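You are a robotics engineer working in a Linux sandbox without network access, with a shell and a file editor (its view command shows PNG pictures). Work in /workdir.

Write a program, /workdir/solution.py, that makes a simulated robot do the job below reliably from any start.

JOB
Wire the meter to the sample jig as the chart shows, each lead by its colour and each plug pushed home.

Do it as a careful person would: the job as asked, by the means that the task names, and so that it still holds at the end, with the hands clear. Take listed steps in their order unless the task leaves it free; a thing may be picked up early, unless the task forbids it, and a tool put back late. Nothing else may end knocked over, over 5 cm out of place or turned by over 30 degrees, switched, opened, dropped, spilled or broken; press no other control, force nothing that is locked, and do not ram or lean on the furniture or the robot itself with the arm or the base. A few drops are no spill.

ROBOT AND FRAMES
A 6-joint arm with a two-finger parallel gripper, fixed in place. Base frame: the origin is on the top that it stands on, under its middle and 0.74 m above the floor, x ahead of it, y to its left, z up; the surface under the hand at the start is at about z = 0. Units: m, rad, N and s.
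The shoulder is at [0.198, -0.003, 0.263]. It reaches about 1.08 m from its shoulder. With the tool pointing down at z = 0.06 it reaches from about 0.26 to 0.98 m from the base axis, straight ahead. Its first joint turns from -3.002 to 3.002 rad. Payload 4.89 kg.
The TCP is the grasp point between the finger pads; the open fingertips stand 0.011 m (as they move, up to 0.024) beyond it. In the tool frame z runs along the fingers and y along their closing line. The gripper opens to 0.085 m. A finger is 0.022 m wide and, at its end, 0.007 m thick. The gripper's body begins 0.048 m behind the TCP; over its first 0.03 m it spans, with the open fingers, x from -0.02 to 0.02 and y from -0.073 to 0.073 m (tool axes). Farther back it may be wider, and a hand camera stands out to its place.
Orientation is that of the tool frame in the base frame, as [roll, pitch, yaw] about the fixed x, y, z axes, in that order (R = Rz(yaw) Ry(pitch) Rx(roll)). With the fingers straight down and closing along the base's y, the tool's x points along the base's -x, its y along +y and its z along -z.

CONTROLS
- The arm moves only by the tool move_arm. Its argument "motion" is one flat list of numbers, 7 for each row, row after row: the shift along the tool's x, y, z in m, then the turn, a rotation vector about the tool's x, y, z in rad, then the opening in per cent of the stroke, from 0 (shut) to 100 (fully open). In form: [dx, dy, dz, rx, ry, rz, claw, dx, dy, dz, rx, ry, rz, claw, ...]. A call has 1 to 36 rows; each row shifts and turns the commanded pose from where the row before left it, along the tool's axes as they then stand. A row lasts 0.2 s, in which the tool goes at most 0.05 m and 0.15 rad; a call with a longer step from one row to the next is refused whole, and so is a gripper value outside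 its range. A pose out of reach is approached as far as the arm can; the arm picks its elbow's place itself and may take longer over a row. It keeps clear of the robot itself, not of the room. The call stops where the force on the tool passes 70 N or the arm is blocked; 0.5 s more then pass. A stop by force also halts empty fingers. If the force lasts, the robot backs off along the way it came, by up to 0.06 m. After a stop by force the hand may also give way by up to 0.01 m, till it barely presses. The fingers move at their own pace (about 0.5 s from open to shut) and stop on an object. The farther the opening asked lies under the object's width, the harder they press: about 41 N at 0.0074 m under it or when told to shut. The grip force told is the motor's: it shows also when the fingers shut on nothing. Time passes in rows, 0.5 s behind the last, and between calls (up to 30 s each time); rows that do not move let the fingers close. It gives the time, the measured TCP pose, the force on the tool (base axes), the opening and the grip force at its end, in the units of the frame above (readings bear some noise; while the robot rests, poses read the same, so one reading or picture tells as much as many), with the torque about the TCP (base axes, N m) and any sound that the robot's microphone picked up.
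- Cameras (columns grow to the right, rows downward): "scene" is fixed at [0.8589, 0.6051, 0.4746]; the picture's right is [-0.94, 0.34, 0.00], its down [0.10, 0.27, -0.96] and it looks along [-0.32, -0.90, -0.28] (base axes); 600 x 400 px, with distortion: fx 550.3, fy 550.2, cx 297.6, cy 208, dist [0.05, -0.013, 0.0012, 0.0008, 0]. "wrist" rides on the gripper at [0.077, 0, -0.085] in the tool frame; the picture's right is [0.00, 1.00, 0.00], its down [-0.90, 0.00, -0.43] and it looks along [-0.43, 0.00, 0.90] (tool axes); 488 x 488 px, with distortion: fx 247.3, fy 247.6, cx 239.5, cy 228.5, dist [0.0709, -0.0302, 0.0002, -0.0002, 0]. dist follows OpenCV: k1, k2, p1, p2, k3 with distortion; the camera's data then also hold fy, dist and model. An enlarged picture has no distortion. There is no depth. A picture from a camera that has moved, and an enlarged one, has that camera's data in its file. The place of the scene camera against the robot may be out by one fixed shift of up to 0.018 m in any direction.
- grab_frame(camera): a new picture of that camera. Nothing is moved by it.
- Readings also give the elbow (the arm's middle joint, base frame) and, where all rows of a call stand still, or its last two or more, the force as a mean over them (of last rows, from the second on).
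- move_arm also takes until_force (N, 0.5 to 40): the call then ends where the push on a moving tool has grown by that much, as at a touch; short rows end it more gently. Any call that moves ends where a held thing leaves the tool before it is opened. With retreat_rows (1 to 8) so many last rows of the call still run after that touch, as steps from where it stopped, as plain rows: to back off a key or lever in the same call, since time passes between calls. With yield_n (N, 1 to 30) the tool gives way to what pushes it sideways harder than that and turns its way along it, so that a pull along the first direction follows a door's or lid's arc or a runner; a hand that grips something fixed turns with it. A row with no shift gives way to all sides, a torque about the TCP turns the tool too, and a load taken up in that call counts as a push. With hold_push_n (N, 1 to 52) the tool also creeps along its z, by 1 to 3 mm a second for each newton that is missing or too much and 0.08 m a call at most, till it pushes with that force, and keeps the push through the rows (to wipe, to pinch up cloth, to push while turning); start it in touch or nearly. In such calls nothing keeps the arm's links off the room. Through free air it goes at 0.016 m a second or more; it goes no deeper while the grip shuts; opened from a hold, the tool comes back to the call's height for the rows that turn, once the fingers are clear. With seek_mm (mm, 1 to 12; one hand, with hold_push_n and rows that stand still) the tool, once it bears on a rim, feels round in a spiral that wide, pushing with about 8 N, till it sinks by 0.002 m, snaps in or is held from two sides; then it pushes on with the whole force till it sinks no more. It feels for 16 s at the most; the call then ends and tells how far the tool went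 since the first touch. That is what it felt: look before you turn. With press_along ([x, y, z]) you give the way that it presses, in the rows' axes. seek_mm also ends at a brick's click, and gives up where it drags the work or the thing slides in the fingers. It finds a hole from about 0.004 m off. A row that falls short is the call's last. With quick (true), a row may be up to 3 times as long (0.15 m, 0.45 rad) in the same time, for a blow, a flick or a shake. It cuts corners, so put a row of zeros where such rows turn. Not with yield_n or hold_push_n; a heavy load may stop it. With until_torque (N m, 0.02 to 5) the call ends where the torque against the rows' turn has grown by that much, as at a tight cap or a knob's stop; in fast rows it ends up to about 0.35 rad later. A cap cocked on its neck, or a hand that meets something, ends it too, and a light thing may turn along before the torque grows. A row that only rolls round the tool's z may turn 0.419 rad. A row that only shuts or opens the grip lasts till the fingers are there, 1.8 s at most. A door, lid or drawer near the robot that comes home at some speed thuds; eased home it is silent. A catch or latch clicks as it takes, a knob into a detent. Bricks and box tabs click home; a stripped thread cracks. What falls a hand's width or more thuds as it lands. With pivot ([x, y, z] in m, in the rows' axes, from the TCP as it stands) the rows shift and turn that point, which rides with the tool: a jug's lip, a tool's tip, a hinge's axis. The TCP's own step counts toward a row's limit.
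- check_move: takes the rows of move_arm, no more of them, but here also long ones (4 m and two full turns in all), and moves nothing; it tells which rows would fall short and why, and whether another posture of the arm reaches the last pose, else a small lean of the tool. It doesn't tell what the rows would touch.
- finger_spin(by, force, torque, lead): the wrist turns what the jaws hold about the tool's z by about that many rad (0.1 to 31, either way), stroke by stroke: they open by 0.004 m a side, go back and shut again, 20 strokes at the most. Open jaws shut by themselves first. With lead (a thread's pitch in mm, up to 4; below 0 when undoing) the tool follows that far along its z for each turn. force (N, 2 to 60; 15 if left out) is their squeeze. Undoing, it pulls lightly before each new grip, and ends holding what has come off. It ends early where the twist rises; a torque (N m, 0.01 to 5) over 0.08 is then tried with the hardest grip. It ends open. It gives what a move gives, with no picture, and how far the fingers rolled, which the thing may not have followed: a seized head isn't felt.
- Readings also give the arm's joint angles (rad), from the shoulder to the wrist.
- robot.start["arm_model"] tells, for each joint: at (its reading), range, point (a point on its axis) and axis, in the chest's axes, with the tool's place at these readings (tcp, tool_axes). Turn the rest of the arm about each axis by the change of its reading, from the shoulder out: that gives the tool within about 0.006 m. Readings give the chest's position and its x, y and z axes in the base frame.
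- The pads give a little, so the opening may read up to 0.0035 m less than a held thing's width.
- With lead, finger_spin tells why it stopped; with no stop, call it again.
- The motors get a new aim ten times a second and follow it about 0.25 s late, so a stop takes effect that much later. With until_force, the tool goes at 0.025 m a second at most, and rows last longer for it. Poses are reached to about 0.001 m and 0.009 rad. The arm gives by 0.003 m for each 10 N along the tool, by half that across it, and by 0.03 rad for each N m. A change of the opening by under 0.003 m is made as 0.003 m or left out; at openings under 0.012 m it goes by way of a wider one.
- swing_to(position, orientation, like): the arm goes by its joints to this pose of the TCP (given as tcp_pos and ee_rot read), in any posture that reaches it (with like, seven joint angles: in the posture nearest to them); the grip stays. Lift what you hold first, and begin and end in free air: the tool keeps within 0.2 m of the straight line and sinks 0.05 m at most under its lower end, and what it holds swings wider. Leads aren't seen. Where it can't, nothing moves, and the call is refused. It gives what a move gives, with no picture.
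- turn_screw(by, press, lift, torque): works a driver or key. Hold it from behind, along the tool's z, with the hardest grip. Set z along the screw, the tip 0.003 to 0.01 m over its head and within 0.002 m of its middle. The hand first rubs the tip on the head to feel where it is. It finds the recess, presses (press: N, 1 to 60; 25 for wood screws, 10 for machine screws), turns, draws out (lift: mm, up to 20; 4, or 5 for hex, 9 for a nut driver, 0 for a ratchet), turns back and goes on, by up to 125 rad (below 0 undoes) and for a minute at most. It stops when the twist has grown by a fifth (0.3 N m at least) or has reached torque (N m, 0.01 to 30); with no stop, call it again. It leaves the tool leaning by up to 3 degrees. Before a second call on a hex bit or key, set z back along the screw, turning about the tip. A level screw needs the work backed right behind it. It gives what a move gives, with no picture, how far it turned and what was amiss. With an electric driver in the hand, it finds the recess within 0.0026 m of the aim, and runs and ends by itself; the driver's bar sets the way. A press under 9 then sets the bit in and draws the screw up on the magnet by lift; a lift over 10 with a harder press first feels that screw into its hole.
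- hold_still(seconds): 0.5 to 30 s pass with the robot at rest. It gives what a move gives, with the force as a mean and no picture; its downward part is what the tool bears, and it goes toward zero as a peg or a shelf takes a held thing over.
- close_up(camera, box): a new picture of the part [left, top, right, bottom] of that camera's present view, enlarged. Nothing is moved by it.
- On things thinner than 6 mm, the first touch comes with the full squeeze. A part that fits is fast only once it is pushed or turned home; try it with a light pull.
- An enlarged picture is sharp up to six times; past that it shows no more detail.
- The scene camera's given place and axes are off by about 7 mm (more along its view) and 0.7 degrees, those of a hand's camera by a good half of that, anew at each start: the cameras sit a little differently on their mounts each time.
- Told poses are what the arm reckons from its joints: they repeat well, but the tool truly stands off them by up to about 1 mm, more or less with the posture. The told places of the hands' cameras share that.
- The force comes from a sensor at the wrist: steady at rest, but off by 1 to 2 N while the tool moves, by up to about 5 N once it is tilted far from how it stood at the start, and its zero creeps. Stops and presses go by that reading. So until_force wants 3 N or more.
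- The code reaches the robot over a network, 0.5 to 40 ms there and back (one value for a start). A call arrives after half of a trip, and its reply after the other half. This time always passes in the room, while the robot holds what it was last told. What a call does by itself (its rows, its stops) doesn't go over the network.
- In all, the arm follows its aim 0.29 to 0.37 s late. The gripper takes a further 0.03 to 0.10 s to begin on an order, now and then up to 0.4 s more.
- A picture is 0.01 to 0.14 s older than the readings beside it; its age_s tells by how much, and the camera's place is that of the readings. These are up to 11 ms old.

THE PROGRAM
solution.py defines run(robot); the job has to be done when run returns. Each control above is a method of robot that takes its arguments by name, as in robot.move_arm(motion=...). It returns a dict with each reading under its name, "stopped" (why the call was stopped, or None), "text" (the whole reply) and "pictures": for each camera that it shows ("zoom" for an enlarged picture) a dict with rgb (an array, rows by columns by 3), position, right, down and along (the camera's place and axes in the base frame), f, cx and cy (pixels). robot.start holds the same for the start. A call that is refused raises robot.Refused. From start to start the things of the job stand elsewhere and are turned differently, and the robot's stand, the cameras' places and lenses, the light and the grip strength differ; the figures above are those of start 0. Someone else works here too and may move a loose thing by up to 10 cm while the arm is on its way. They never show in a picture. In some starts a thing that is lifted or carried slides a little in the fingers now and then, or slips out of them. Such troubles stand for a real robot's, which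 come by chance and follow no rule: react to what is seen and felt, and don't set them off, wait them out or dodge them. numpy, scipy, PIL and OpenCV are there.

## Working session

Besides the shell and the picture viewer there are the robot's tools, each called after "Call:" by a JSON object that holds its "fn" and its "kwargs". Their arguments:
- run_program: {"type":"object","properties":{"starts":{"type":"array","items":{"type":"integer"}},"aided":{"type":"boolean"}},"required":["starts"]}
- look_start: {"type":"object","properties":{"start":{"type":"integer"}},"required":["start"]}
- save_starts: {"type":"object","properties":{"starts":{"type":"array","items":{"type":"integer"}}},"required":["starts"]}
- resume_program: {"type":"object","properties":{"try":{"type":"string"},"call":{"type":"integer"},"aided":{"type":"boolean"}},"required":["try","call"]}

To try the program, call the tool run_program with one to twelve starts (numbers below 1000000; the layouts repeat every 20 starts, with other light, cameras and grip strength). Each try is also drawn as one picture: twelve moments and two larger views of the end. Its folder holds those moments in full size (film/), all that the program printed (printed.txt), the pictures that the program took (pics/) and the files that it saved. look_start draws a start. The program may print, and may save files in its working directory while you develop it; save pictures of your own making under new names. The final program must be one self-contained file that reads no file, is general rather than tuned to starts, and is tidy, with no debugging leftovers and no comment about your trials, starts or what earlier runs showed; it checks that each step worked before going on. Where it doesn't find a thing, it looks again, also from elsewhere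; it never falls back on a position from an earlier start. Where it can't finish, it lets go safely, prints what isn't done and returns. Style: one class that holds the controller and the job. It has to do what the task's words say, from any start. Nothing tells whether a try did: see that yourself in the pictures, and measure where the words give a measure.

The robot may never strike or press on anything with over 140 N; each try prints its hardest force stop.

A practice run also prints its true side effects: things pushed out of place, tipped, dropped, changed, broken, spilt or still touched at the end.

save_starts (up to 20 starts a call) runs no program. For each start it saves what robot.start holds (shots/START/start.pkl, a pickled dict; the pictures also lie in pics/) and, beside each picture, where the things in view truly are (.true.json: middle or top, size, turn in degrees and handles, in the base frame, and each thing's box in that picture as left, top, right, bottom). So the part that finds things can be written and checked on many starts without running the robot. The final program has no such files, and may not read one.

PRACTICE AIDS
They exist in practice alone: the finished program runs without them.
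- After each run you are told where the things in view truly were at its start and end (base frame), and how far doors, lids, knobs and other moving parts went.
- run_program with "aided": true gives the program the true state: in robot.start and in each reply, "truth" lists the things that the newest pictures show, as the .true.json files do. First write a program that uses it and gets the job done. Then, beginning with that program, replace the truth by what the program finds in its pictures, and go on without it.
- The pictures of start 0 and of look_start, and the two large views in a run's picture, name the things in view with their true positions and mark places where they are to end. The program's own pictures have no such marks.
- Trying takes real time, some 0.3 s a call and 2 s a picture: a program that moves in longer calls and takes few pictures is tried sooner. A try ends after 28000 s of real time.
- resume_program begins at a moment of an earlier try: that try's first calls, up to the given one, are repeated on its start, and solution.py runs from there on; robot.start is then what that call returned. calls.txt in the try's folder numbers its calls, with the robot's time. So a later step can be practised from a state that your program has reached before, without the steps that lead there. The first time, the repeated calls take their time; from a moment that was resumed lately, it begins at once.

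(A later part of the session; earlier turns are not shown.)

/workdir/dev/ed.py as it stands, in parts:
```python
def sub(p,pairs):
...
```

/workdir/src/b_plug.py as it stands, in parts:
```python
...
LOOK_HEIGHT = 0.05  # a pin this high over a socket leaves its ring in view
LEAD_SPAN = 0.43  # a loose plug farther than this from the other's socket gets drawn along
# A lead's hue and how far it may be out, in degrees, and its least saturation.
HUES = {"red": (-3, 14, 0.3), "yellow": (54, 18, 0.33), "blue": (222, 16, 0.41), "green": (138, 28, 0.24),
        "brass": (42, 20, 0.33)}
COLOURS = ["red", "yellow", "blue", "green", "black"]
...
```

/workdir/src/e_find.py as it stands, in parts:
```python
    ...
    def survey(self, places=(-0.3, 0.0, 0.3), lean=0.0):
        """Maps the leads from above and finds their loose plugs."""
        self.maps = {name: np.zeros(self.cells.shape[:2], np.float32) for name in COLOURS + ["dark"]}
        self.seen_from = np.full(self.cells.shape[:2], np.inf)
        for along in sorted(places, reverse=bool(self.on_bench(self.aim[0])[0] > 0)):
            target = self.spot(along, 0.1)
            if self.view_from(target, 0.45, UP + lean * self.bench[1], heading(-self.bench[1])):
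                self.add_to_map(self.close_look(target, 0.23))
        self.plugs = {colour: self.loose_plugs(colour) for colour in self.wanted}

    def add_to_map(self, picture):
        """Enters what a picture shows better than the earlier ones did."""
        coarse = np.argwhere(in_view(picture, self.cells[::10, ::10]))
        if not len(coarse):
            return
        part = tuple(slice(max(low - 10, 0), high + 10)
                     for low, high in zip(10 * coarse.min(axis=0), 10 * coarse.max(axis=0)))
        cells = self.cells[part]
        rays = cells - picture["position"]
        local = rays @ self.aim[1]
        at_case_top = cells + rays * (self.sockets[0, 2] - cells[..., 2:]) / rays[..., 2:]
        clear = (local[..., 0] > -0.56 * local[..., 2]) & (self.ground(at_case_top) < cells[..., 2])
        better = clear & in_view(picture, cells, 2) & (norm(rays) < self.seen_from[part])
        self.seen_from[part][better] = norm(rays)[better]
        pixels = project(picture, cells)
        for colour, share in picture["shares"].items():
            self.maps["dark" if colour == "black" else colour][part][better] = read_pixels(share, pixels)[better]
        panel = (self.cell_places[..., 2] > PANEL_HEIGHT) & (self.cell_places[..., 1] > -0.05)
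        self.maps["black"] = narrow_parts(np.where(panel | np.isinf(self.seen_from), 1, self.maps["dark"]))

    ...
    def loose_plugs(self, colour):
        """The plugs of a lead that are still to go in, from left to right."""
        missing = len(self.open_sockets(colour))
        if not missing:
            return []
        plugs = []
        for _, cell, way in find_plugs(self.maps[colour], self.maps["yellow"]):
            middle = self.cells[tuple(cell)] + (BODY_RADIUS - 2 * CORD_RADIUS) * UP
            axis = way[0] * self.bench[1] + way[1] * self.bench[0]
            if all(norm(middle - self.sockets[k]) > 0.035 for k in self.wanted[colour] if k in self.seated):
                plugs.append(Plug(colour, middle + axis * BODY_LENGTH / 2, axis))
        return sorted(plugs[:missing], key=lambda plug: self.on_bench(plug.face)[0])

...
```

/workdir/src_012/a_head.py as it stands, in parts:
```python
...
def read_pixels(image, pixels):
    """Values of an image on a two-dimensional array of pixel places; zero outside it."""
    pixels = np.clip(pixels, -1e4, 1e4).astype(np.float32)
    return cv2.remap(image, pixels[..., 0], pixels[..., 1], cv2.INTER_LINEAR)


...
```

```bash
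cd /workdir && cat src/g_job.py dev/debug.py dev/lim.py dev/res.py dev/x2.py dev/ed.py dev/st.py
```

```text
    # ------------------------------------------------------------------ plugging in

    def sight_held(self, held):
        """The pose of the plug in the fingers, corrected by a picture if that shows it clearly."""
        picture = self.close_look(self.aim[0] + self.aim[1] @ (held.face - held.axis * BODY_LENGTH / 2), 0.03)
        place, axes = self.hand()
        face, axis = place + axes @ held.face, axes @ held.axis
        normal = np.cross(axis, axes[:, 1])
        spread = np.zeros((5, 6))
        spread[:3, :3] = 0.001 * axes[:, 1], 0.002 * axis, 0.004 * normal
        spread[3:, 3:] = 0.12 * axes[:, 1], 0.04 * normal
        face, axis, match = fit_plug([picture], held.colour, face, axis, spread, held=True)
        return Plug(held.colour, (face - place) @ axes, axis @ axes) if match > 0.45 else held

    def expect_plug(self, held):
        if not self.holds_plug():
            raise Trouble(f"the {held.colour} plug slipped out")

    def upright_pose(self, held, socket):
        """Tool axes that hold the plug upright with room to push it into a socket."""
        tilt = np.arctan2(-held.axis[0], held.axis[2])
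        if held.face[0] * held.axis[0] + held.face[2] * held.axis[2] < 0 or not 0.7 < tilt < 1.25:
            return None
        for turn in (0, 0.15, -0.15, 0.3, -0.3, 0.45, -0.45, 0.6, -0.6, 0.8, -0.8):
            axes = attitude(heading(-self.bench[1]) + turn, tilt)
            home = self.sockets[socket] - axes @ held.face
            back = -level(heading(axes[:, 2]))
            places = home + np.array([0.002 * UP, 0.04 * UP + 0.04 * back])
            if self.workable(places, [axes] * 2, 0.001, 0.02).all():
                return axes
        return None

    def plug_in(self, plug, grip, socket):
        """Takes a plug from the bench and pushes it home."""
        self.take(grip, plug)
        if not self.holds_plug():
            self.let_go(grip.opening)
            raise Trouble(f"the {plug.colour} plug wasn't caught")
        held = self.in_hand(plug)
        self.glide(self.aim[0] + 0.05 * grip.up, step=0.015)
        along = self.on_bench(self.sockets[socket])[0]
        for attempt in range(4):
            self.travel(self.spot(along, 0.15, 0.13), attitude(heading(-self.bench[1]), 0.3))
            self.rest()
            self.expect_plug(held)
            held = self.sight_held(held)
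            axes = self.upright_pose(held, socket)
            if axes is None:
                break
            depth = self.enter(held, socket, axes, attempt)
            if depth < LEAST_DEPTH:
                self.back_off(0.04)
            elif self.press_home(socket, depth):
                self.seated.add(socket)
                return self.withdraw()
            else:
                held = self.pull_out(held.colour, socket)
        side = 1 if socket >= 5 else -1
        guess = Plug(plug.colour, self.spot(along, 0.15), side * self.bench[0])
        self.lay_down(held, self.free_place(guess, self.clutter(plug.colour)))
        raise Trouble(f"the {plug.colour} plug didn't go in")

    def pin_tip(self, held):
        place, axes = self.hand()
        return place + axes @ (held.face + PIN_LENGTH * held.axis)

    def move_pin(self, held, point, step=0.008, **options):
        """Moves the tip of the held plug's pin straight to a point."""
        return self.glide(point - self.sag - self.aim[1] @ (held.face + PIN_LENGTH * held.axis),
                          step=step, **options)

    def inspect_socket(self, socket):
        """A socket's middle as seen between the fingers, and the way to push a cord off it, if any."""
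        middle = self.sockets[socket]
        picture = self.snapshot(middle + 0.04 * np.vstack([self.bench[:2], -self.bench[:2]]))
        seen = fit_ring(picture, middle)
        if seen is not None and norm(seen - middle) < 0.003:
            middle = seen
        spokes = level(np.arange(60) * np.pi / 30)
        marks = np.linspace(0.005, 0.0077 if seen is None else 0.0083, 5)[:, None, None] * spokes
        paleness = (read_pixels(picture["rgb"], project(picture, middle + marks)) / self.white).min(axis=2)
        place, axes = self.hand()
        eye, targets = (picture["position"] - place) @ axes, (middle + marks - place) @ axes
        between = eye[1] + (targets[..., 1] - eye[1]) * (FINGER_END - eye[2]) / (targets[..., 2] - eye[2])
        blot = marks[(paleness < 0.55 * np.percentile(paleness, 85)) & (np.abs(between) < 0.0045)]
        if len(blot) < 6:
            return middle, None
        way = np.r_[np.linalg.eigh(np.cov(blot[:, :2].T))[1][:, 0], 0]
        return middle, way * np.sign(dot(way, blot.mean(axis=0) - 0.004 * self.bench[1]))

    def sweep(self, held, middle, way, reach):
        """Pushes cords off a socket with the held plug's pin, which ends low over the panel."""
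        along, front, _ = self.bench @ way * reach
        end = middle + np.clip(along, -0.022, 0.022) * self.bench[0] + front * self.bench[1]
        start = middle - 0.015 * way
        self.move_pin(held, np.r_[start[:2], self.pin_tip(held)[2]])
        self.move_pin(held, start + 0.01 * UP)
        self.move_pin(held, start - 0.003 * UP, step=0.001, until_force=3)
        height = np.clip(self.pin_tip(held)[2] - middle[2], -0.002, 0.003) + 0.0013
        self.move_pin(held, start + height * UP)
        self.move_pin(held, end + height * UP, step=0.004, until_force=4)
        self.move_pin(held, middle + (height + 0.003) * UP)

    def enter(self, held, socket, axes, attempt):
        """Clears a socket of cords and sets the held plug's pin into it; tells how deep it went."""
        self.travel(self.sockets[socket] + LOOK_HEIGHT * UP - axes @ (held.face + PIN_LENGTH * held.axis), axes)
        self.rest()
        self.expect_plug(held)
        if held.colour != "black":
            held = self.sight_held(held)
        middle, way = self.inspect_socket(socket)
        if attempt and (way is None or attempt > 1):
            way = self.bench[1] * (-1) ** attempt
        if way is not None:
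            self.sweep(held, middle, way, 0.04 if attempt else 0.03)
        self.heard = ""
        self.move_pin(held, np.r_[middle[:2], self.pin_tip(held)[2]])
        self.move_pin(held, middle + 0.005 * UP)
        self.move_pin(held, middle - 0.02 * UP, step=0.0015, until_force=10)
        self.expect_plug(held)
        print("enter", round((middle[2] - self.pin_tip(held)[2]) * 1000, 1), np.round(1000 * (middle - self.sockets[socket]), 1), "snap" in self.heard)
        return middle[2] - self.pin_tip(held)[2]

    def finger_corner(self):
        place, axes = self.hand()
        return place + axes @ [-FINGER_HALF_WIDTH, 0, FINGER_END]

    def move_corner(self, point, step=0.008, **options):
        """Moves the slanted fingers' lower corner straight to a point."""
        return self.glide(point - self.sag - self.aim[1] @ [-FINGER_HALF_WIDTH, 0, FINGER_END],
                          step=step, **options)

    def bear_down(self, force, rows):
        """Pushes straight down with a steady force."""
        axes = self.aim[1]
        self.follow([self.aim[0]] * rows, [axes] * rows, hold_push_n=force,
                    press_along=[float(x) for x in -UP @ axes])
        self.aim = self.measured()[0], axes

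    def press_home(self, socket, depth):
        """Presses on the shoulder of a plug that stands in its socket; tells whether it is home."""
        shoulder = self.sockets[socket] + SHOULDER_HEIGHT * UP
        self.set_opening(0.019)
        corner, ahead = self.finger_corner(), level(heading(self.aim[1][:, 2]))
        corner += ahead * dot(shoulder - corner, ahead)
        self.move_corner(np.r_[corner[:2], shoulder[2] + PIN_LENGTH - depth + 0.004])
        self.set_opening(0.0092)
        self.bear_down(5, 3)
        print("touch", self.reading["gripper_width"], round((self.finger_corner()[2] - shoulder[2]) * 1000, 1), self.reading["wrist_force"])
        self.set_opening(0.0)
        for force in (32, 50):
            self.bear_down(force, 6)
            loaded = self.finger_corner()[2] - shoulder[2], self.reading["wrist_force"][2]
            self.bear_down(3, 6)
            standing = self.finger_corner()[2] - shoulder[2]
            print("press", force, self.reading["gripper_width"], round(loaded[0] * 1000, 1), loaded[1], round(standing * 1000, 1), self.reading["wrist_force"], "snap" in self.heard)
            if "snap" in self.heard and standing < 0.0014:
                return True
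        return False

    def back_off(self, rise):
        """Raises the hand, then draws it out along its fingers from under any cord."""
        self.glide(self.aim[0] + rise * UP, step=0.006)
        self.glide(self.aim[0] - 0.07 * self.aim[1][:, 2], step=0.014)

    def withdraw(self):
        """Lets go of a plug that stands in its socket."""
        self.glide(self.aim[0] + 0.002 * UP)
        self.set_opening(0.021)
        self.back_off(0.0)

    def pull_out(self, colour, socket):
        """Draws a plug that won't go home out of its socket again; gives its pose in the fingers."""
        top = self.finger_corner()
        self.move_corner(top + 0.002 * UP)
        self.set_opening(0.019)
        face = np.r_[self.sockets[socket][:2], top[2] - BODY_LENGTH]
        self.move_corner(top - (BODY_LENGTH - GRIP_DEPTH) * UP, step=0.004)
        self.set_opening(0.0)
        held = self.in_hand(Plug(colour, face, -UP))
        for rise in (0.006, 0.004, 0.004, 0.006):
            self.glide(self.aim[0] + rise * UP, step=0.002)
            print("pull", self.reading["gripper_width"], self.reading["wrist_force"], self.finger_corner()[2] - top[2])
            if not self.holds_plug():
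                self.seated.add(socket)
                self.withdraw()
                raise Trouble(f"the {colour} plug is stuck short of home")
        self.back_off(0.02)
        return held

    # ------------------------------------------------------------------ the job

    def next_plug(self):
        """The plug to deal with now and its socket; None if no loose plug is in sight."""
        options = []
        for colour, plugs in self.plugs.items():
            sockets = sorted(self.open_sockets(colour), key=lambda k: self.on_bench(self.sockets[k])[0])
            if not plugs:
                continue
            if len(plugs) < len(sockets):
                sockets = [min(sockets, key=lambda k: norm(self.sockets[k] - plugs[0].face))]
            lead_cost = 4 * self.covered(colour) + 2 * self.setbacks[colour]
            lead_cost += 10 * (len(self.open_sockets(colour)) - len(plugs))
            lead_cost -= 30 * (len(self.open_sockets(colour)) == 1)
            grips = [self.plugging_grip(plug, self.clutter(colour, plug)) for plug in plugs]
            lead_cost += sum(grip.cost if grip else 3 for grip in grips)
            for k, (plug, socket) in enumerate(zip(plugs, sockets)):
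                cost, ready = lead_cost + (1 if grips[k] is None else 0), True
                if len(plugs) == 2:
                    other = plugs[1 - k].face - self.sockets[socket]
                    drawn = self.on_bench(self.sockets[socket] + other * min(1, LEAD_SPAN / norm(other)))
                    cornered = abs(drawn[0]) < 0.33 and drawn[1] < CASE_FRONT + 0.045
                    cost += 10 * max(norm(other) - LEAD_SPAN, 0) + 5 * cornered
                    ready = not cornered
                options.append((cost, plug, socket) if ready else (cost, plugs[1 - k], None))
        return min(options, key=lambda option: option[0])[1:] if options else None

    def deal_with(self, plug, socket):
        """Plugs a plug in if it lies well for that and has a socket, else brings it into the clear."""
        seen = self.measure(plug)
        if seen is None:
            raise Trouble(f"the {plug.colour} plug wasn't seen from near")
        clutter = self.clutter(seen.colour, seen)
        grip = None if socket is None else self.plugging_grip(seen, clutter)
        if grip:
            return self.plug_in(seen, grip, socket)
        grip = self.shifting_grip(seen, clutter)
        if grip:
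            return self.shift_plug(seen, grip, clutter)
        grip = self.cord_grip(seen, clutter)
        if grip:
            return self.pull_cord(seen, grip)
        raise Trouble(f"the {plug.colour} plug can't be got at")

    def wire(self):
        self.find_instruments()
        self.calibrate()
        self.read_chart()
        self.study_bench()
        for _ in range(24):
            if len(self.seated) == 10:
                break
            self.survey()
            choice = self.next_plug()
            if choice is None:
                break
            try:
                self.deal_with(*choice)
            except Trouble as trouble:
                print(trouble)
                self.setbacks[choice[0].colour] += 1
                self.let_go()
        self.survey()


def run(robot):
    Wiring(robot).wire()


import pickle, time, traceback
np.set_printoptions(precision=4, suppress=True, linewidth=250)
LOG = open("log.txt", "w"); _print = print; STATE = dict(n=0, w=None)
def print(*a):
    w = STATE["w"]; _print("%5.0f #%d" % (w.reading["time_s"], STATE["n"]) if w else "", *a, file=LOG, flush=True)
def _f(w, x):
    if isinstance(x, Plug):
        if norm(x.face) < 0.08: return "held(%s f=%s tilt=%.1f)" % (x.colour, np.round(x.face * 1000, 1), np.degrees(np.arctan2(-x.axis[0], x.axis[2])))
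        a = w.bench @ x.axis
        return "%s(%s h%d p%d)" % (x.colour, np.round(w.on_bench(x.face) * 1000).astype(int), np.degrees(heading(a)), np.degrees(np.arcsin(a[2])))
    if isinstance(x, Grip): return "grip(c%.2f %s o%.1f)" % (x.cost, np.round(w.on_bench(x.place) * 1000).astype(int), x.opening * 1000)
    if isinstance(x, tuple): return "(" + ", ".join(_f(w, y) for y in x) + ")"
    if isinstance(x, list): return "[..]"
    if isinstance(x, np.ndarray): return "arr"
    return str(x)
def _wrap(name, pre=False):
    f = getattr(Wiring, name)
    def g(w, *a, **k):
        if pre: print(">", name, _f(w, a))
        r = f(w, *a, **k)
        if not pre: print(name, _f(w, r), "m%.2f" % STATE.get("m", 0) if name in ("measure", "sight_held") else "")
        return r
    setattr(Wiring, name, g)
for n in ("next_plug", "measure", "take", "in_hand", "sight_held", "free_place"): _wrap(n)
for n in ("plug_in", "shift_plug", "pull_cord", "lay_down"): _wrap(n, True)
_fit = fit_plug
def fit_plug(pictures, colour, face, axis, spread, held=False):
    r = _fit(pictures, colour, face, axis, spread, held); STATE["m"] = r[2]
    ims = []
    for p in pictures:
        im = p["rgb"].copy()
        for q in project(p, outline(r[0], r[1], p["position"], 0, not held)): cv2.circle(im, tuple(np.round(q).astype(int).tolist()), 2, (255, 0, 255), -1)
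        ims.append(im)
    cv2.imwrite("fit_%03d.jpg" % STATE["n"], np.hstack(ims)[..., ::-1])
    if len(spread) < 6: pickle.dump(([{k: v for k, v in p.items() if k != "shares"} for p in pictures], colour, face, axis, spread, STATE["w"].white, STATE["w"].hand(), STATE.get("truth")), open("fit_%03d.pkl" % STATE["n"], "wb"))
    return r
_survey = Wiring.survey
class Enough(BaseException): pass
def survey(w, *a, **k):
    if w.reading["time_s"] > LIMIT or sum(w.setbacks.values()) > SETBACKS: raise Enough()
    _survey(w, *a, **k)
    pal = dict(red=(255, 0, 0), yellow=(255, 255, 0), blue=(60, 90, 255), green=(0, 255, 0), black=(255, 255, 255))
    im = np.clip(sum(w.maps[c][..., None] * np.array(pal[c]) for c in COLOURS) + 40 * np.isinf(w.seen_from)[..., None] + 25 * (w.cells[..., 2:] > 0.03), 0, 255).astype("uint8")
    for p in sum(w.plugs.values(), []):
        cv2.arrowedLine(im, *[tuple(w.map_pixels(p.face + d * p.axis).round().astype(int).tolist()) for d in (-0.03, 0.02)], (255, 0, 255), 1)
    cv2.imwrite("map_%03d.png" % STATE["n"], im[..., ::-1])
    print("survey", {c[:3]: (len(p), int(w.covered(c))) for c, p in w.plugs.items() if w.open_sockets(c)})
Wiring.survey = survey
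import zlib
_measure = Wiring.measure
def measure(w, plug):
    r = _measure(w, plug)
    d = {k: v for k, v in w.__dict__.items() if k not in ("robot", "cells", "cell_places", "seen_from", "maps", "reading")}
    d["maps"] = {k: (v * 255).astype("uint8") for k, v in w.maps.items()}; d["reading"] = {k: v for k, v in w.reading.items() if k != "pictures"}
    d["plugs"] = {c: [tuple(p) for p in P] for c, P in w.plugs.items()}; d["seen"] = r and tuple(r)
    open("state_%03d.z" % STATE["n"], "wb").write(zlib.compress(pickle.dumps(d), 1))
    return r
Wiring.measure = measure
_inspect = Wiring.inspect_socket
def inspect_socket(w, socket):
    snap = w.snapshot; got = []
    w.snapshot = lambda p=None: got.append(snap(p)) or got[-1]
    r = _inspect(w, socket); del w.snapshot
    im = got[0]["rgb"].copy()
    if r[1] is not None: cv2.arrowedLine(im, *[tuple(project(got[0], r[0] + d * r[1]).round().astype(int).tolist()) for d in (0, 0.02)], (255, 0, 255), 2)
    cv2.imwrite("ring_%03d.jpg" % STATE["n"], im[..., ::-1])
    print("ring", socket, None if r[1] is None else np.round(w.bench @ r[1], 1)[:2])
    return r
Wiring.inspect_socket = inspect_socket
class Spy:
    def __init__(s, r): s.r = r; s.start = r.start; s.Refused = r.Refused
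    def __getattr__(s, n):
        f = getattr(s.r, n)
        def g(**k):
            r = f(**k); STATE["n"] += 1
            if "truth" in r: STATE["truth"] = r["truth"]
            odd = [x for x in r["text"].split("\n") if x.startswith("heard") and "snap" not in x or "reach" in x or (x.startswith("stopped") and "as was asked" not in x)]
            if odd: print("!!", [x[:150] for x in odd])
            return r
        return g
def run(robot):
    w = STATE["w"] = Wiring(Spy(robot)); t0 = time.time()
    try: w.wire()
    except Enough: print("ENOUGH")
    except Exception: print(traceback.format_exc()); _print(traceback.format_exc()[-400:])
    print("end", w.sockets[[2, 7]].ravel(), w.table_edge); _print("seated", len(w.seated), "real %d" % (time.time() - t0), w.setbacks)
LIMIT = 900; SETBACKS = 6
LIMIT=800; SETBACKS=3

def resumed(robot, name):
    d = pickle.loads(zlib.decompress(open("/workdir/runs/" + name + ".z", "rb").read()))
    w = Wiring.__new__(Wiring); w.__dict__.update(d); w.robot = Spy(robot); w.reading = robot.start; w.aim = w.measured()
    w.maps = {k: v.astype("f") / 255 for k, v in w.maps.items()}; w.plugs = {c: [Plug(*p) for p in P] for c, P in w.plugs.items()}; w.seen = d["seen"] and Plug(*d["seen"])
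    w.cells = plane_grid(w.origin, w.bench[1], w.bench[0], (CASE_BACK, w.table_edge + 0.025), (-0.58, 0.58), 0.001); w.cells[..., 2] = w.ground(w.cells) + 2 * CORD_RADIUS; w.cell_places = w.on_bench(w.cells)
    w.seen_from = np.full(w.cells.shape[:2], 0.5); STATE["w"] = w
    return w
def scene(w, point, r=0.04):
    p = w.robot.grab_frame(camera="scene")["pictures"]["scene"]; c = project(p, point); h = max(r * p["f"] / norm(point - p["position"]), 34)
    z = w.robot.close_up(camera="scene", box=[float(x) for x in np.r_[c - [1.5 * h, h], c + [1.5 * h, h]]])["pictures"]["zoom"]
    cv2.imwrite("scene_%03d.jpg" % STATE["n"], z["rgb"][..., ::-1])
def tplugs(colour):
    return [np.round(np.array(t["centre"]) * 1000, 1) for t in STATE.get("truth", []) if t["name"] == colour + " plug"]
def run(robot):
    try: experiment(robot)
    except Enough: print("ENOUGH")
    except Exception: print(traceback.format_exc()); _print(traceback.format_exc()[-600:])
def experiment(robot):
    w = STATE["w"] = Wiring(Spy(robot)); w.find_instruments(); w.calibrate(); w.read_chart(); w.study_bench(); w.survey()
    p = min((p for p in sum(w.plugs.values(), []) if abs(w.on_bench(p.face)[0]) < 0.27), key=lambda p: w.on_bench(p.face)[1])
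    p = w.measure(p); g = w.glide
    def glide(*a, **k):
        r = g(*a, **k)
        if k.get("step", 1) == 0.004 or "step" not in k: w.snapshot(); print(np.round(w.on_bench(w.aim[0]) * 1000), tplugs(p.colour))
        return r
    w.glide = glide
    w.roll_out(p); del w.glide; w.survey()
def sub(p,pairs):
    p='/workdir/'+p; s=open(p).read()
    for a,b in pairs:
        if isinstance(a,tuple):
            i=s.index(a[0]); j=s.index(a[1],i) if a[1] else len(s); s=s[:i]+b+s[j:]
        else:
            assert a in s,(p,a); s=s.replace(a,b)
    open(p,'w').write(s)
import pickle,glob,zlib,sys,time
exec(''.join(open(f).read() for f in sorted(glob.glob('/workdir/src/[a-z]_*.py'))))
exec(open('/workdir/dev/lib.py').read().split('\n',2)[2])
def state(f):
    d=pickle.loads(zlib.decompress(open('/workdir/runs/'+f+'.z','rb').read())); w=Wiring.__new__(Wiring); w.__dict__.update(d)
    w.maps={k:v.astype('f')/255 for k,v in w.maps.items()}; w.plugs={c:[Plug(*p) for p in P] for c,P in w.plugs.items()}; w.seen=d['seen'] and Plug(*d['seen'])
    w.cells=plane_grid(w.origin,w.bench[1],w.bench[0],(CASE_BACK,w.table_edge+0.025),(-0.58,0.58),0.001); w.cells[...,2]=w.ground(w.cells)+2*CORD_RADIUS; w.cell_places=w.on_bench(w.cells)
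    return w
```

```bash
cd /workdir && cat > /tmp/e.py <<'EOF'
import sys; sys.path.insert(0,'/workdir/dev')
from ed import sub
sub('src/e_find.py',[
('for name in COLOURS + ["dark"]}','for name in COLOURS + ["dark", "brass"]}'),
('''        for colour, share in picture["shares"].items():
            self.maps["dark" if colour == "black" else colour][part][better] = read_pixels(share, pixels)[better]
''','''        for colour in COLOURS + ["brass"]:
            layer = self.maps["dark" if colour == "black" else colour]
            layer[part][better] = read_pixels(picture["shares"][colour], pixels)[better]
'''),
('self.maps["yellow"]):','self.maps["brass"]):')])
sub('src/b_plug.py',[("gets drawn along\n# A lead","gets drawn along\n\n# A lead")])
sub('dev/res.py',[('w.seen_from = np.full','w.maps.setdefault("brass", w.maps["yellow"].copy()); w.seen_from = np.full')])
EOF
python /tmp/e.py && ./build.sh dev "dev/lim.py dev/res.py dev/x2.py"; ls runs
```

```text
1421 solution.py
002_start0
003_start15
004_start15
005_start0
006_start0
006_start19
007_start1
007_start2
007_start3
007_start4
007_start5
007_start6
007_start7
007_start8
007_start9
008_start10
008_start11
008_start12
008_start13
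008_start14
008_start15
008_start16
008_start17
008_start18
009_start14
009_start15
010_start13
010_start17
010_start5
010_start9
011_start13
011_start17
011_start5
011_start9
012_start0
012_start1
012_start10
012_start13
012_start14
012_start15
012_start17
012_start2
012_start3
012_start4
012_start5
012_start9
013_start5
014_start17
015_start2
016_start2
017_start0
017_start1
```

Call:
{"fn": "run_program", "kwargs": {"starts": [0,1,4,7], "aided": true}}

```text
start 0: the program ran to its end; ended at 101 s after 83 calls; force stops 0; side effects: none; picture: runs/018_start0/film.png
truly, at the start (base frame, m): red lead middle [0.548, -0.596, 0.003]; red plug middle [0.549, -0.864, 0.007], turned -9.0 degrees; red plug middle [0.546, -0.328, 0.007], turned -135.0 degrees; yellow lead middle [0.572, -0.501, 0.003]; yellow plug middle [0.573, -0.769, 0.006], turned 0.0 degrees; yellow plug middle [0.571, -0.233, 0.006], turned -179.0 degrees; blue lead middle [0.436, -0.404, 0.003]; blue plug middle [0.48, -0.659, 0.006], turned -7.0 degrees; blue plug middle [0.4, -0.144, 0.006], turned -172.0 degrees; black lead middle [0.454, -0.494, 0.004]; black plug middle [0.446, -0.759, 0.006], turned 180.0 degrees; black plug middle [0.461, -0.229, 0.006], turned 6.0 degrees; green lead middle [0.391, -0.533, 0.003]; green plug middle [0.401, -0.801, 0.007], turned -174.0 degrees; green plug middle [0.382, -0.265, 0.007], turned -3.0 degrees; wiring chart middle [0.066, -0.514, 0.133], turned 91.0 degrees
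truly, at the end (base frame, m): red lead middle [0.548, -0.596, 0.003]; red plug middle [0.549, -0.864, 0.007], turned -9.0 degrees; red plug middle [0.546, -0.328, 0.007], turned -135.0 degrees; yellow lead middle [0.572, -0.501, 0.003]; yellow plug middle [0.573, -0.769, 0.006], turned 0.0 degrees; yellow plug middle [0.571, -0.233, 0.006], turned -179.0 degrees; blue lead middle [0.436, -0.404, 0.003]; blue plug middle [0.48, -0.659, 0.006], turned -7.0 degrees; blue plug middle [0.4, -0.144, 0.006], turned -172.0 degrees; black lead middle [0.454, -0.494, 0.004]; black plug middle [0.446, -0.759, 0.006], turned 180.0 degrees; black plug middle [0.461, -0.229, 0.006], turned 6.0 degrees; green lead middle [0.392, -0.533, 0.003]; green plug middle [0.401, -0.801, 0.007], turned -174.0 degrees; green plug middle [0.383, -0.265, 0.007], turned -5.0 degrees

start 1: the program ran to its end; ended at 99 s after 76 calls; force stops 0; side effects: none; picture: runs/018_start1/film.png
truly, at the start (base frame, m): red lead middle [0.607, -0.458, 0.003]; red plug middle [0.596, -0.726, 0.007], turned -11.0 degrees; red plug middle [0.619, -0.19, 0.007], turned -118.0 degrees; yellow lead middle [0.433, -0.557, 0.003]; yellow plug middle [0.431, -0.825, 0.006], turned -1.0 degrees; yellow plug middle [0.434, -0.289, 0.006], turned 179.0 degrees; blue lead middle [0.537, -0.452, 0.003]; blue plug middle [0.541, -0.72, 0.006], turned 0.0 degrees; blue plug middle [0.533, -0.184, 0.006], turned -179.0 degrees; black lead middle [0.444, -0.354, 0.003]; black plug middle [0.471, -0.621, 0.007], turned -164.0 degrees; black plug middle [0.415, -0.088, 0.007], turned -171.0 degrees; green lead middle [0.479, -0.457, 0.003]; green plug middle [0.498, -0.724, 0.007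], turned -172.0 degrees; green plug middle [0.458, -0.19, 0.007], turned -116.0 degrees; wiring chart middle [0.126, -0.354, 0.133], turned 92.0 degrees
truly, at the end (base frame, m): red lead middle [0.607, -0.458, 0.003]; red plug middle [0.596, -0.726, 0.007], turned -11.0 degrees; red plug middle [0.619, -0.19, 0.007], turned -118.0 degrees; yellow lead middle [0.436, -0.558, 0.004]; yellow plug middle [0.439, -0.826, 0.007], turned 180.0 degrees; yellow plug middle [0.442, -0.289, 0.006], turned -2.0 degrees; blue lead middle [0.537, -0.452, 0.003]; blue plug middle [0.541, -0.72, 0.006], turned 0.0 degrees; blue plug middle [0.533, -0.184, 0.006], turned -179.0 degrees; black lead middle [0.447, -0.354, 0.003]; black plug middle [0.471, -0.621, 0.007], turned -159.0 degrees; black plug middle [0.415, -0.088, 0.007], turned -12.0 degrees; green lead middle [0.479, -0.457, 0.003]; green plug middle [0.498, -0.724, 0.007], turned -172.0 degrees; green plug middle [0.458, -0.19, 0.007], turned -116.0 degrees

start 4: the program ran to its end; ended at 91 s after 69 calls; force stops 0; side effects: none; picture: runs/018_start4/film.png
truly, at the start (base frame, m): red lead middle [0.559, -0.532, 0.003]; red plug middle [0.542, -0.799, 0.007], turned -12.0 degrees; red plug middle [0.575, -0.264, 0.007], turned -119.0 degrees; yellow lead middle [0.396, -0.395, 0.026]; yellow plug middle [0.434, -0.637, 0.006], turned 31.0 degrees; yellow plug middle [0.435, -0.143, 0.006], turned -2.0 degrees; blue lead middle [0.404, -0.549, 0.004]; blue plug middle [0.373, -0.81, 0.006], turned -7.0 degrees; blue plug middle [0.52, -0.321, 0.007], turned 132.0 degrees; black lead middle [0.456, -0.472, 0.004]; black plug middle [0.457, -0.738, 0.006], turned 5.0 degrees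; black plug middle [0.465, -0.205, 0.006], turned 179.0 degrees; green lead middle [0.443, -0.585, 0.003]; green plug middle [0.487, -0.849, 0.007], turned -163.0 degrees; green plug middle [0.395, -0.322, 0.007], turned -170.0 degrees
truly, at the end (base frame, m): red lead middle [0.559, -0.532, 0.003]; red plug middle [0.542, -0.799, 0.007], turned -12.0 degrees; red plug middle [0.575, -0.264, 0.007], turned -119.0 degrees; yellow lead middle [0.408, -0.399, 0.007]; yellow plug middle [0.438, -0.657, 0.007], turned -156.0 degrees; yellow plug middle [0.439, -0.136, 0.007], turned -2.0 degrees; blue lead middle [0.404, -0.549, 0.004]; blue plug middle [0.373, -0.81, 0.007], turned -7.0 degrees; blue plug middle [0.519, -0.321, 0.007], turned 133.0 degrees; black lead middle [0.456, -0.472, 0.004]; black plug middle [0.458, -0.738, 0.007], turned -173.0 degrees; black plug middle [0.466, -0.205, 0.007], turned -155.0 degrees; green lead middle [0.444, -0.586, 0.003]; green plug middle [0.488, -0.85, 0.007], turned -168.0 degrees; green plug middle [0.395, -0.323, 0.007], turned 6.0 degrees

start 7: the program ran to its end; ended at 96 s after 76 calls; force stops 0; side effects: none; picture: runs/018_start7/film.png
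truly, at the start (base frame, m): red lead middle [0.51, -0.405, 0.003]; red plug middle [0.511, -0.673, 0.007], turned -8.0 degrees; red plug middle [0.51, -0.137, 0.007], turned -115.0 degrees; yellow lead middle [0.456, -0.452, 0.003]; yellow plug middle [0.457, -0.72, 0.006], turned 0.0 degrees; yellow plug middle [0.453, -0.184, 0.006], turned -179.0 degrees; blue lead middle [0.34, -0.343, 0.003]; blue plug middle [0.335, -0.611, 0.006], turned -2.0 degrees; blue plug middle [0.344, -0.075, 0.006], turned 180.0 degrees; black lead middle [0.39, -0.469, 0.003]; black plug middle [0.395, -0.737, 0.007], turned -172.0 degrees; black plug middle [0.384, -0.201, 0.007], turned -176.0 degrees; green lead middle [0.372, -0.554, 0.003]; green plug middle [0.39, -0.821, 0.007], turned -173.0 degrees; green plug middle [0.353, -0.286, 0.007], turned -35.0 degrees; wiring chart middle [-0.031, -0.478, 0.133], turned 96.0 degrees
truly, at the end (base frame, m): red lead middle [0.51, -0.405, 0.003]; red plug middle [0.511, -0.673, 0.007], turned -8.0 degrees; red plug middle [0.51, -0.137, 0.007], turned -115.0 degrees; yellow lead middle [0.456, -0.452, 0.003]; yellow plug middle [0.457, -0.72, 0.006], turned 0.0 degrees; yellow plug middle [0.453, -0.184, 0.006], turned -179.0 degrees; blue lead middle [0.355, -0.344, 0.005]; blue plug middle [0.364, -0.612, 0.006], turned 1.0 degrees; blue plug middle [0.374, -0.078, 0.007], turned 171.0 degrees; black lead middle [0.39, -0.469, 0.003]; black plug middle [0.395, -0.737, 0.007], turned -172.0 degrees; black plug middle [0.384, -0.201, 0.007], turned -176.0 degrees; green lead middle [0.372, -0.554, 0.003]; green plug middle [0.39, -0.821, 0.007], turned -174.0 degrees; green plug middle [0.353, -0.286, 0.007], turned 3.0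 degrees
```

```bash
cd /workdir && for s in 0 1 4 7; do echo == $s; cat runs/018_start$s/log.txt | cut -c1-220; done; ls runs/018_start0 runs/018_start0/pics
```

```text
== 0
   47 #34 survey {'red': (2, 0), 'yel': (2, 0), 'blu': (2, 1), 'bla': (2, 0), 'gre': (2, 0)}
   55 #40 measure green([247  52   6] h-1 p0) m0.70
   68 #47 [232.  66.  36.] [array([ 402., -801.,    6.]), array([ 385., -265.,    6.])]
   68 #47 roll 0.003481927116498231 [-0.7, -1.4, 3.4]
   69 #49 [232.  66.  41.] [array([ 401., -801.,    7.]), array([ 382., -265.,    7.])]
   70 #51 [232.  59.  41.] [array([ 401., -801.,    7.]), array([ 382., -265.,    7.])]
   73 #54 [232.  72.  36.] [array([ 405., -801.,    7.]), array([ 388., -265.,    6.])]
   73 #54 roll 0.006441565165521726 [-0.4, 1.7, 2.6]
   74 #56 [232.  72.  41.] [array([ 401., -801.,    7.]), array([ 382., -265.,    7.])]
   74 #58 [232.  59.  41.] [array([ 401., -801.,    7.]), array([ 382., -265.,    7.])]
   78 #61 [232.  83.  36.] [array([ 401., -801.,    7.]), array([ 383., -265.,    7.])]
   78 #61 roll 0.011916895556215192 [-0.2, 0.1, -0.2]
   79 #63 [232.  83.  41.] [array([ 401., -801.,    7.]), array([ 383., -265.,    7.])]
   80 #65 [232.  59.  41.] [array([ 401., -801.,    7.]), array([ 383., -265.,    7.])]
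   84 #68 [232.  93.  36.] [array([ 401., -801.,    7.]), array([ 383., -265.,    7.])]
   84 #68 roll 0.017 [-0.7, 0.2, -0.4]
   84 #70 [232.  93.  41.] [array([ 401., -801.,    7.]), array([ 383., -265.,    7.])]
   86 #72 [232.  59.  41.] [array([ 401., -801.,    7.]), array([ 383., -265.,    7.])]
   87 #74 [232.  59. 121.] [array([ 401., -801.,    7.]), array([ 383., -265.,    7.])]
  101 #83 survey {'red': (2, 0), 'yel': (2, 0), 'blu': (2, 1), 'bla': (2, 0), 'gre': (2, 0)}
== 1
   49 #34 survey {'red': (2, 0), 'yel': (2, 0), 'blu': (2, 0), 'bla': (2, 0), 'gre': (2, 0)}
   57 #40 measure yellow([173  55   6] h1 p0) m0.63
   71 #47 [158.  71.  36.] [array([ 435., -825.,    7.]), array([ 438., -289.,    6.])]
   71 #47 roll 0.005283322766428867 [0.3, -0.2, 3.0]
   72 #49 [158.  71.  41.] [array([ 432., -825.,    7.]), array([ 435., -289.,    7.])]
   73 #51 [158.  61.  41.] [array([ 432., -825.,    7.]), array([ 435., -289.,    7.])]
   76 #54 [158.  80.  36.] [array([ 434., -826.,    7.]), array([ 437., -289.,    7.])]
   76 #54 roll 0.009774147117893402 [-0.5, 0.3, 0.0]
   77 #56 [158.  80.  41.] [array([ 432., -825.,    7.]), array([ 435., -289.,    7.])]
   77 #58 [158.  61.  41.] [array([ 432., -825.,    7.]), array([ 435., -289.,    7.])]
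   81 #61 [158.  95.  36.] [array([ 439., -826.,    7.]), array([ 442., -289.,    6.])]
   81 #61 roll 0.017 [-0.1, -0.3, 0.3]
   82 #63 [158.  95.  41.] [array([ 439., -826.,    7.]), array([ 442., -289.,    6.])]
   83 #65 [158.  61.  41.] [array([ 439., -826.,    7.]), array([ 442., -289.,    6.])]
   85 #67 [158.  61. 121.] [array([ 439., -826.,    7.]), array([ 442., -289.,    6.])]
   99 #76 survey {'red': (2, 0), 'yel': (2, 0), 'blu': (2, 0), 'bla': (2, 0), 'gre': (2, 0)}
== 4
   47 #34 survey {'red': (2, 0), 'yel': (2, 1), 'blu': (2, 1), 'bla': (2, 1), 'gre': (2, 1)}
   55 #40 measure green([190  63   6] h-9 p0) m0.43
   69 #47 [176.  88.  39.] [array([ 488., -850.,    7.]), array([ 395., -323.,    7.])]
   69 #47 roll 0.014714817331163633 [-0.2, -0.3, -0.1]
   70 #49 [176.  88.  44.] [array([ 488., -850.,    7.]), array([ 395., -323.,    7.])]
   71 #51 [176.  59.  44.] [array([ 488., -850.,    7.]), array([ 395., -323.,    7.])]
   74 #54 [176.  93.  39.] [array([ 488., -850.,    7.]), array([ 395., -323.,    7.])]
   74 #54 roll 0.017 [0.2, -0.6, 0.2]
   75 #56 [176.  93.  44.] [array([ 488., -850.,    7.]), array([ 395., -323.,    7.])]
   76 #58 [176.  59.  44.] [array([ 488., -850.,    7.]), array([ 395., -323.,    7.])]
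   78 #60 [176.  59. 124.] [array([ 488., -850.,    7.]), array([ 395., -323.,    7.])]
   91 #69 survey {'red': (2, 0), 'yel': (2, 0), 'blu': (2, 1), 'bla': (2, 1), 'gre': (2, 1)}
== 7
   45 #34 survey {'red': (2, 0), 'yel': (2, 0), 'blu': (2, 0), 'bla': (2, 0), 'gre': (2, 0)}
   54 #40 measure blue([-173   55    6] h-178 p0) m0.71
   68 #47 [-159.   70.   36.] [array([ 341., -612.,    6.]), array([348., -75.,   6.])]
   68 #47 roll 0.006113665368158964 [-0.4, -1.7, 2.2]
   68 #49 [-159.   70.   41.] [array([ 336., -611.,    7.]), array([345., -75.,   7.])]
   69 #51 [-159.   58.   41.] [array([ 336., -611.,    7.]), array([345., -75.,   7.])]
   72 #54 [-159.   80.   36.] [array([ 348., -612.,    6.]), array([357., -75.,   7.])]
   72 #54 roll 0.011310280931094084 [0.1, -2.4, 2.7]
   73 #56 [-159.   80.   41.] [array([ 347., -612.,    6.]), array([356., -75.,   7.])]
   74 #58 [-159.   58.   41.] [array([ 347., -612.,    6.]), array([356., -75.,   7.])]
   78 #61 [-159.   92.   36.] [array([ 364., -612.,    6.]), array([374., -78.,   7.])]
   78 #61 roll 0.017 [-0.7, -2.7, 3.5]
   79 #63 [-159.   92.   41.] [array([ 364., -612.,    6.]), array([374., -78.,   7.])]
   80 #65 [-159.   58.   41.] [array([ 364., -612.,    6.]), array([374., -78.,   7.])]
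   82 #67 [-159.   58.  121.] [array([ 364., -612.,    6.]), array([374., -78.,   7.])]
   96 #76 survey {'red': (2, 0), 'yel': (2, 0), 'blu': (2, 0), 'bla': (2, 0), 'gre': (2, 0)}
runs/018_start0:
calls.txt
film
film.png
fit_040.jpg
log.txt
map_034.png
map_083.png
pics
printed.txt
solution.py
state_040.z

runs/018_start0/pics:
000_scene.json
000_scene.png
000_wrist.json
000_wrist.png
005_wrist.json
005_wrist.png
008_wrist.json
008_wrist.png
012_wrist.json
012_wrist.png
016_wrist.json
016_wrist.png
019_wrist.json
019_wrist.png
023_wrist.json
023_wrist.png
027_wrist.json
027_wrist.png
030_wrist.json
030_wrist.png
034_zoom.json
034_zoom.png
037_zoom.json
037_zoom.png
041_zoom.json
041_zoom.png
045_zoom.json
045_zoom.png
048_zoom.json
048_zoom.png
051_wrist.json
051_wrist.png
057_wrist.json
057_wrist.png
059_wrist.json
059_wrist.png
061_wrist.json
061_wrist.png
065_wrist.json
065_wrist.png
067_wrist.json
067_wrist.png
069_wrist.json
069_wrist.png
073_wrist.json
073_wrist.png
075_wrist.json
075_wrist.png
077_wrist.json
077_wrist.png
081_wrist.json
081_wrist.png
083_wrist.json
083_wrist.png
085_wrist.json
085_wrist.png
087_wrist.json
087_wrist.png
091_zoom.json
091_zoom.png
094_zoom.json
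094_zoom.png
098_zoom.json
098_zoom.png
```

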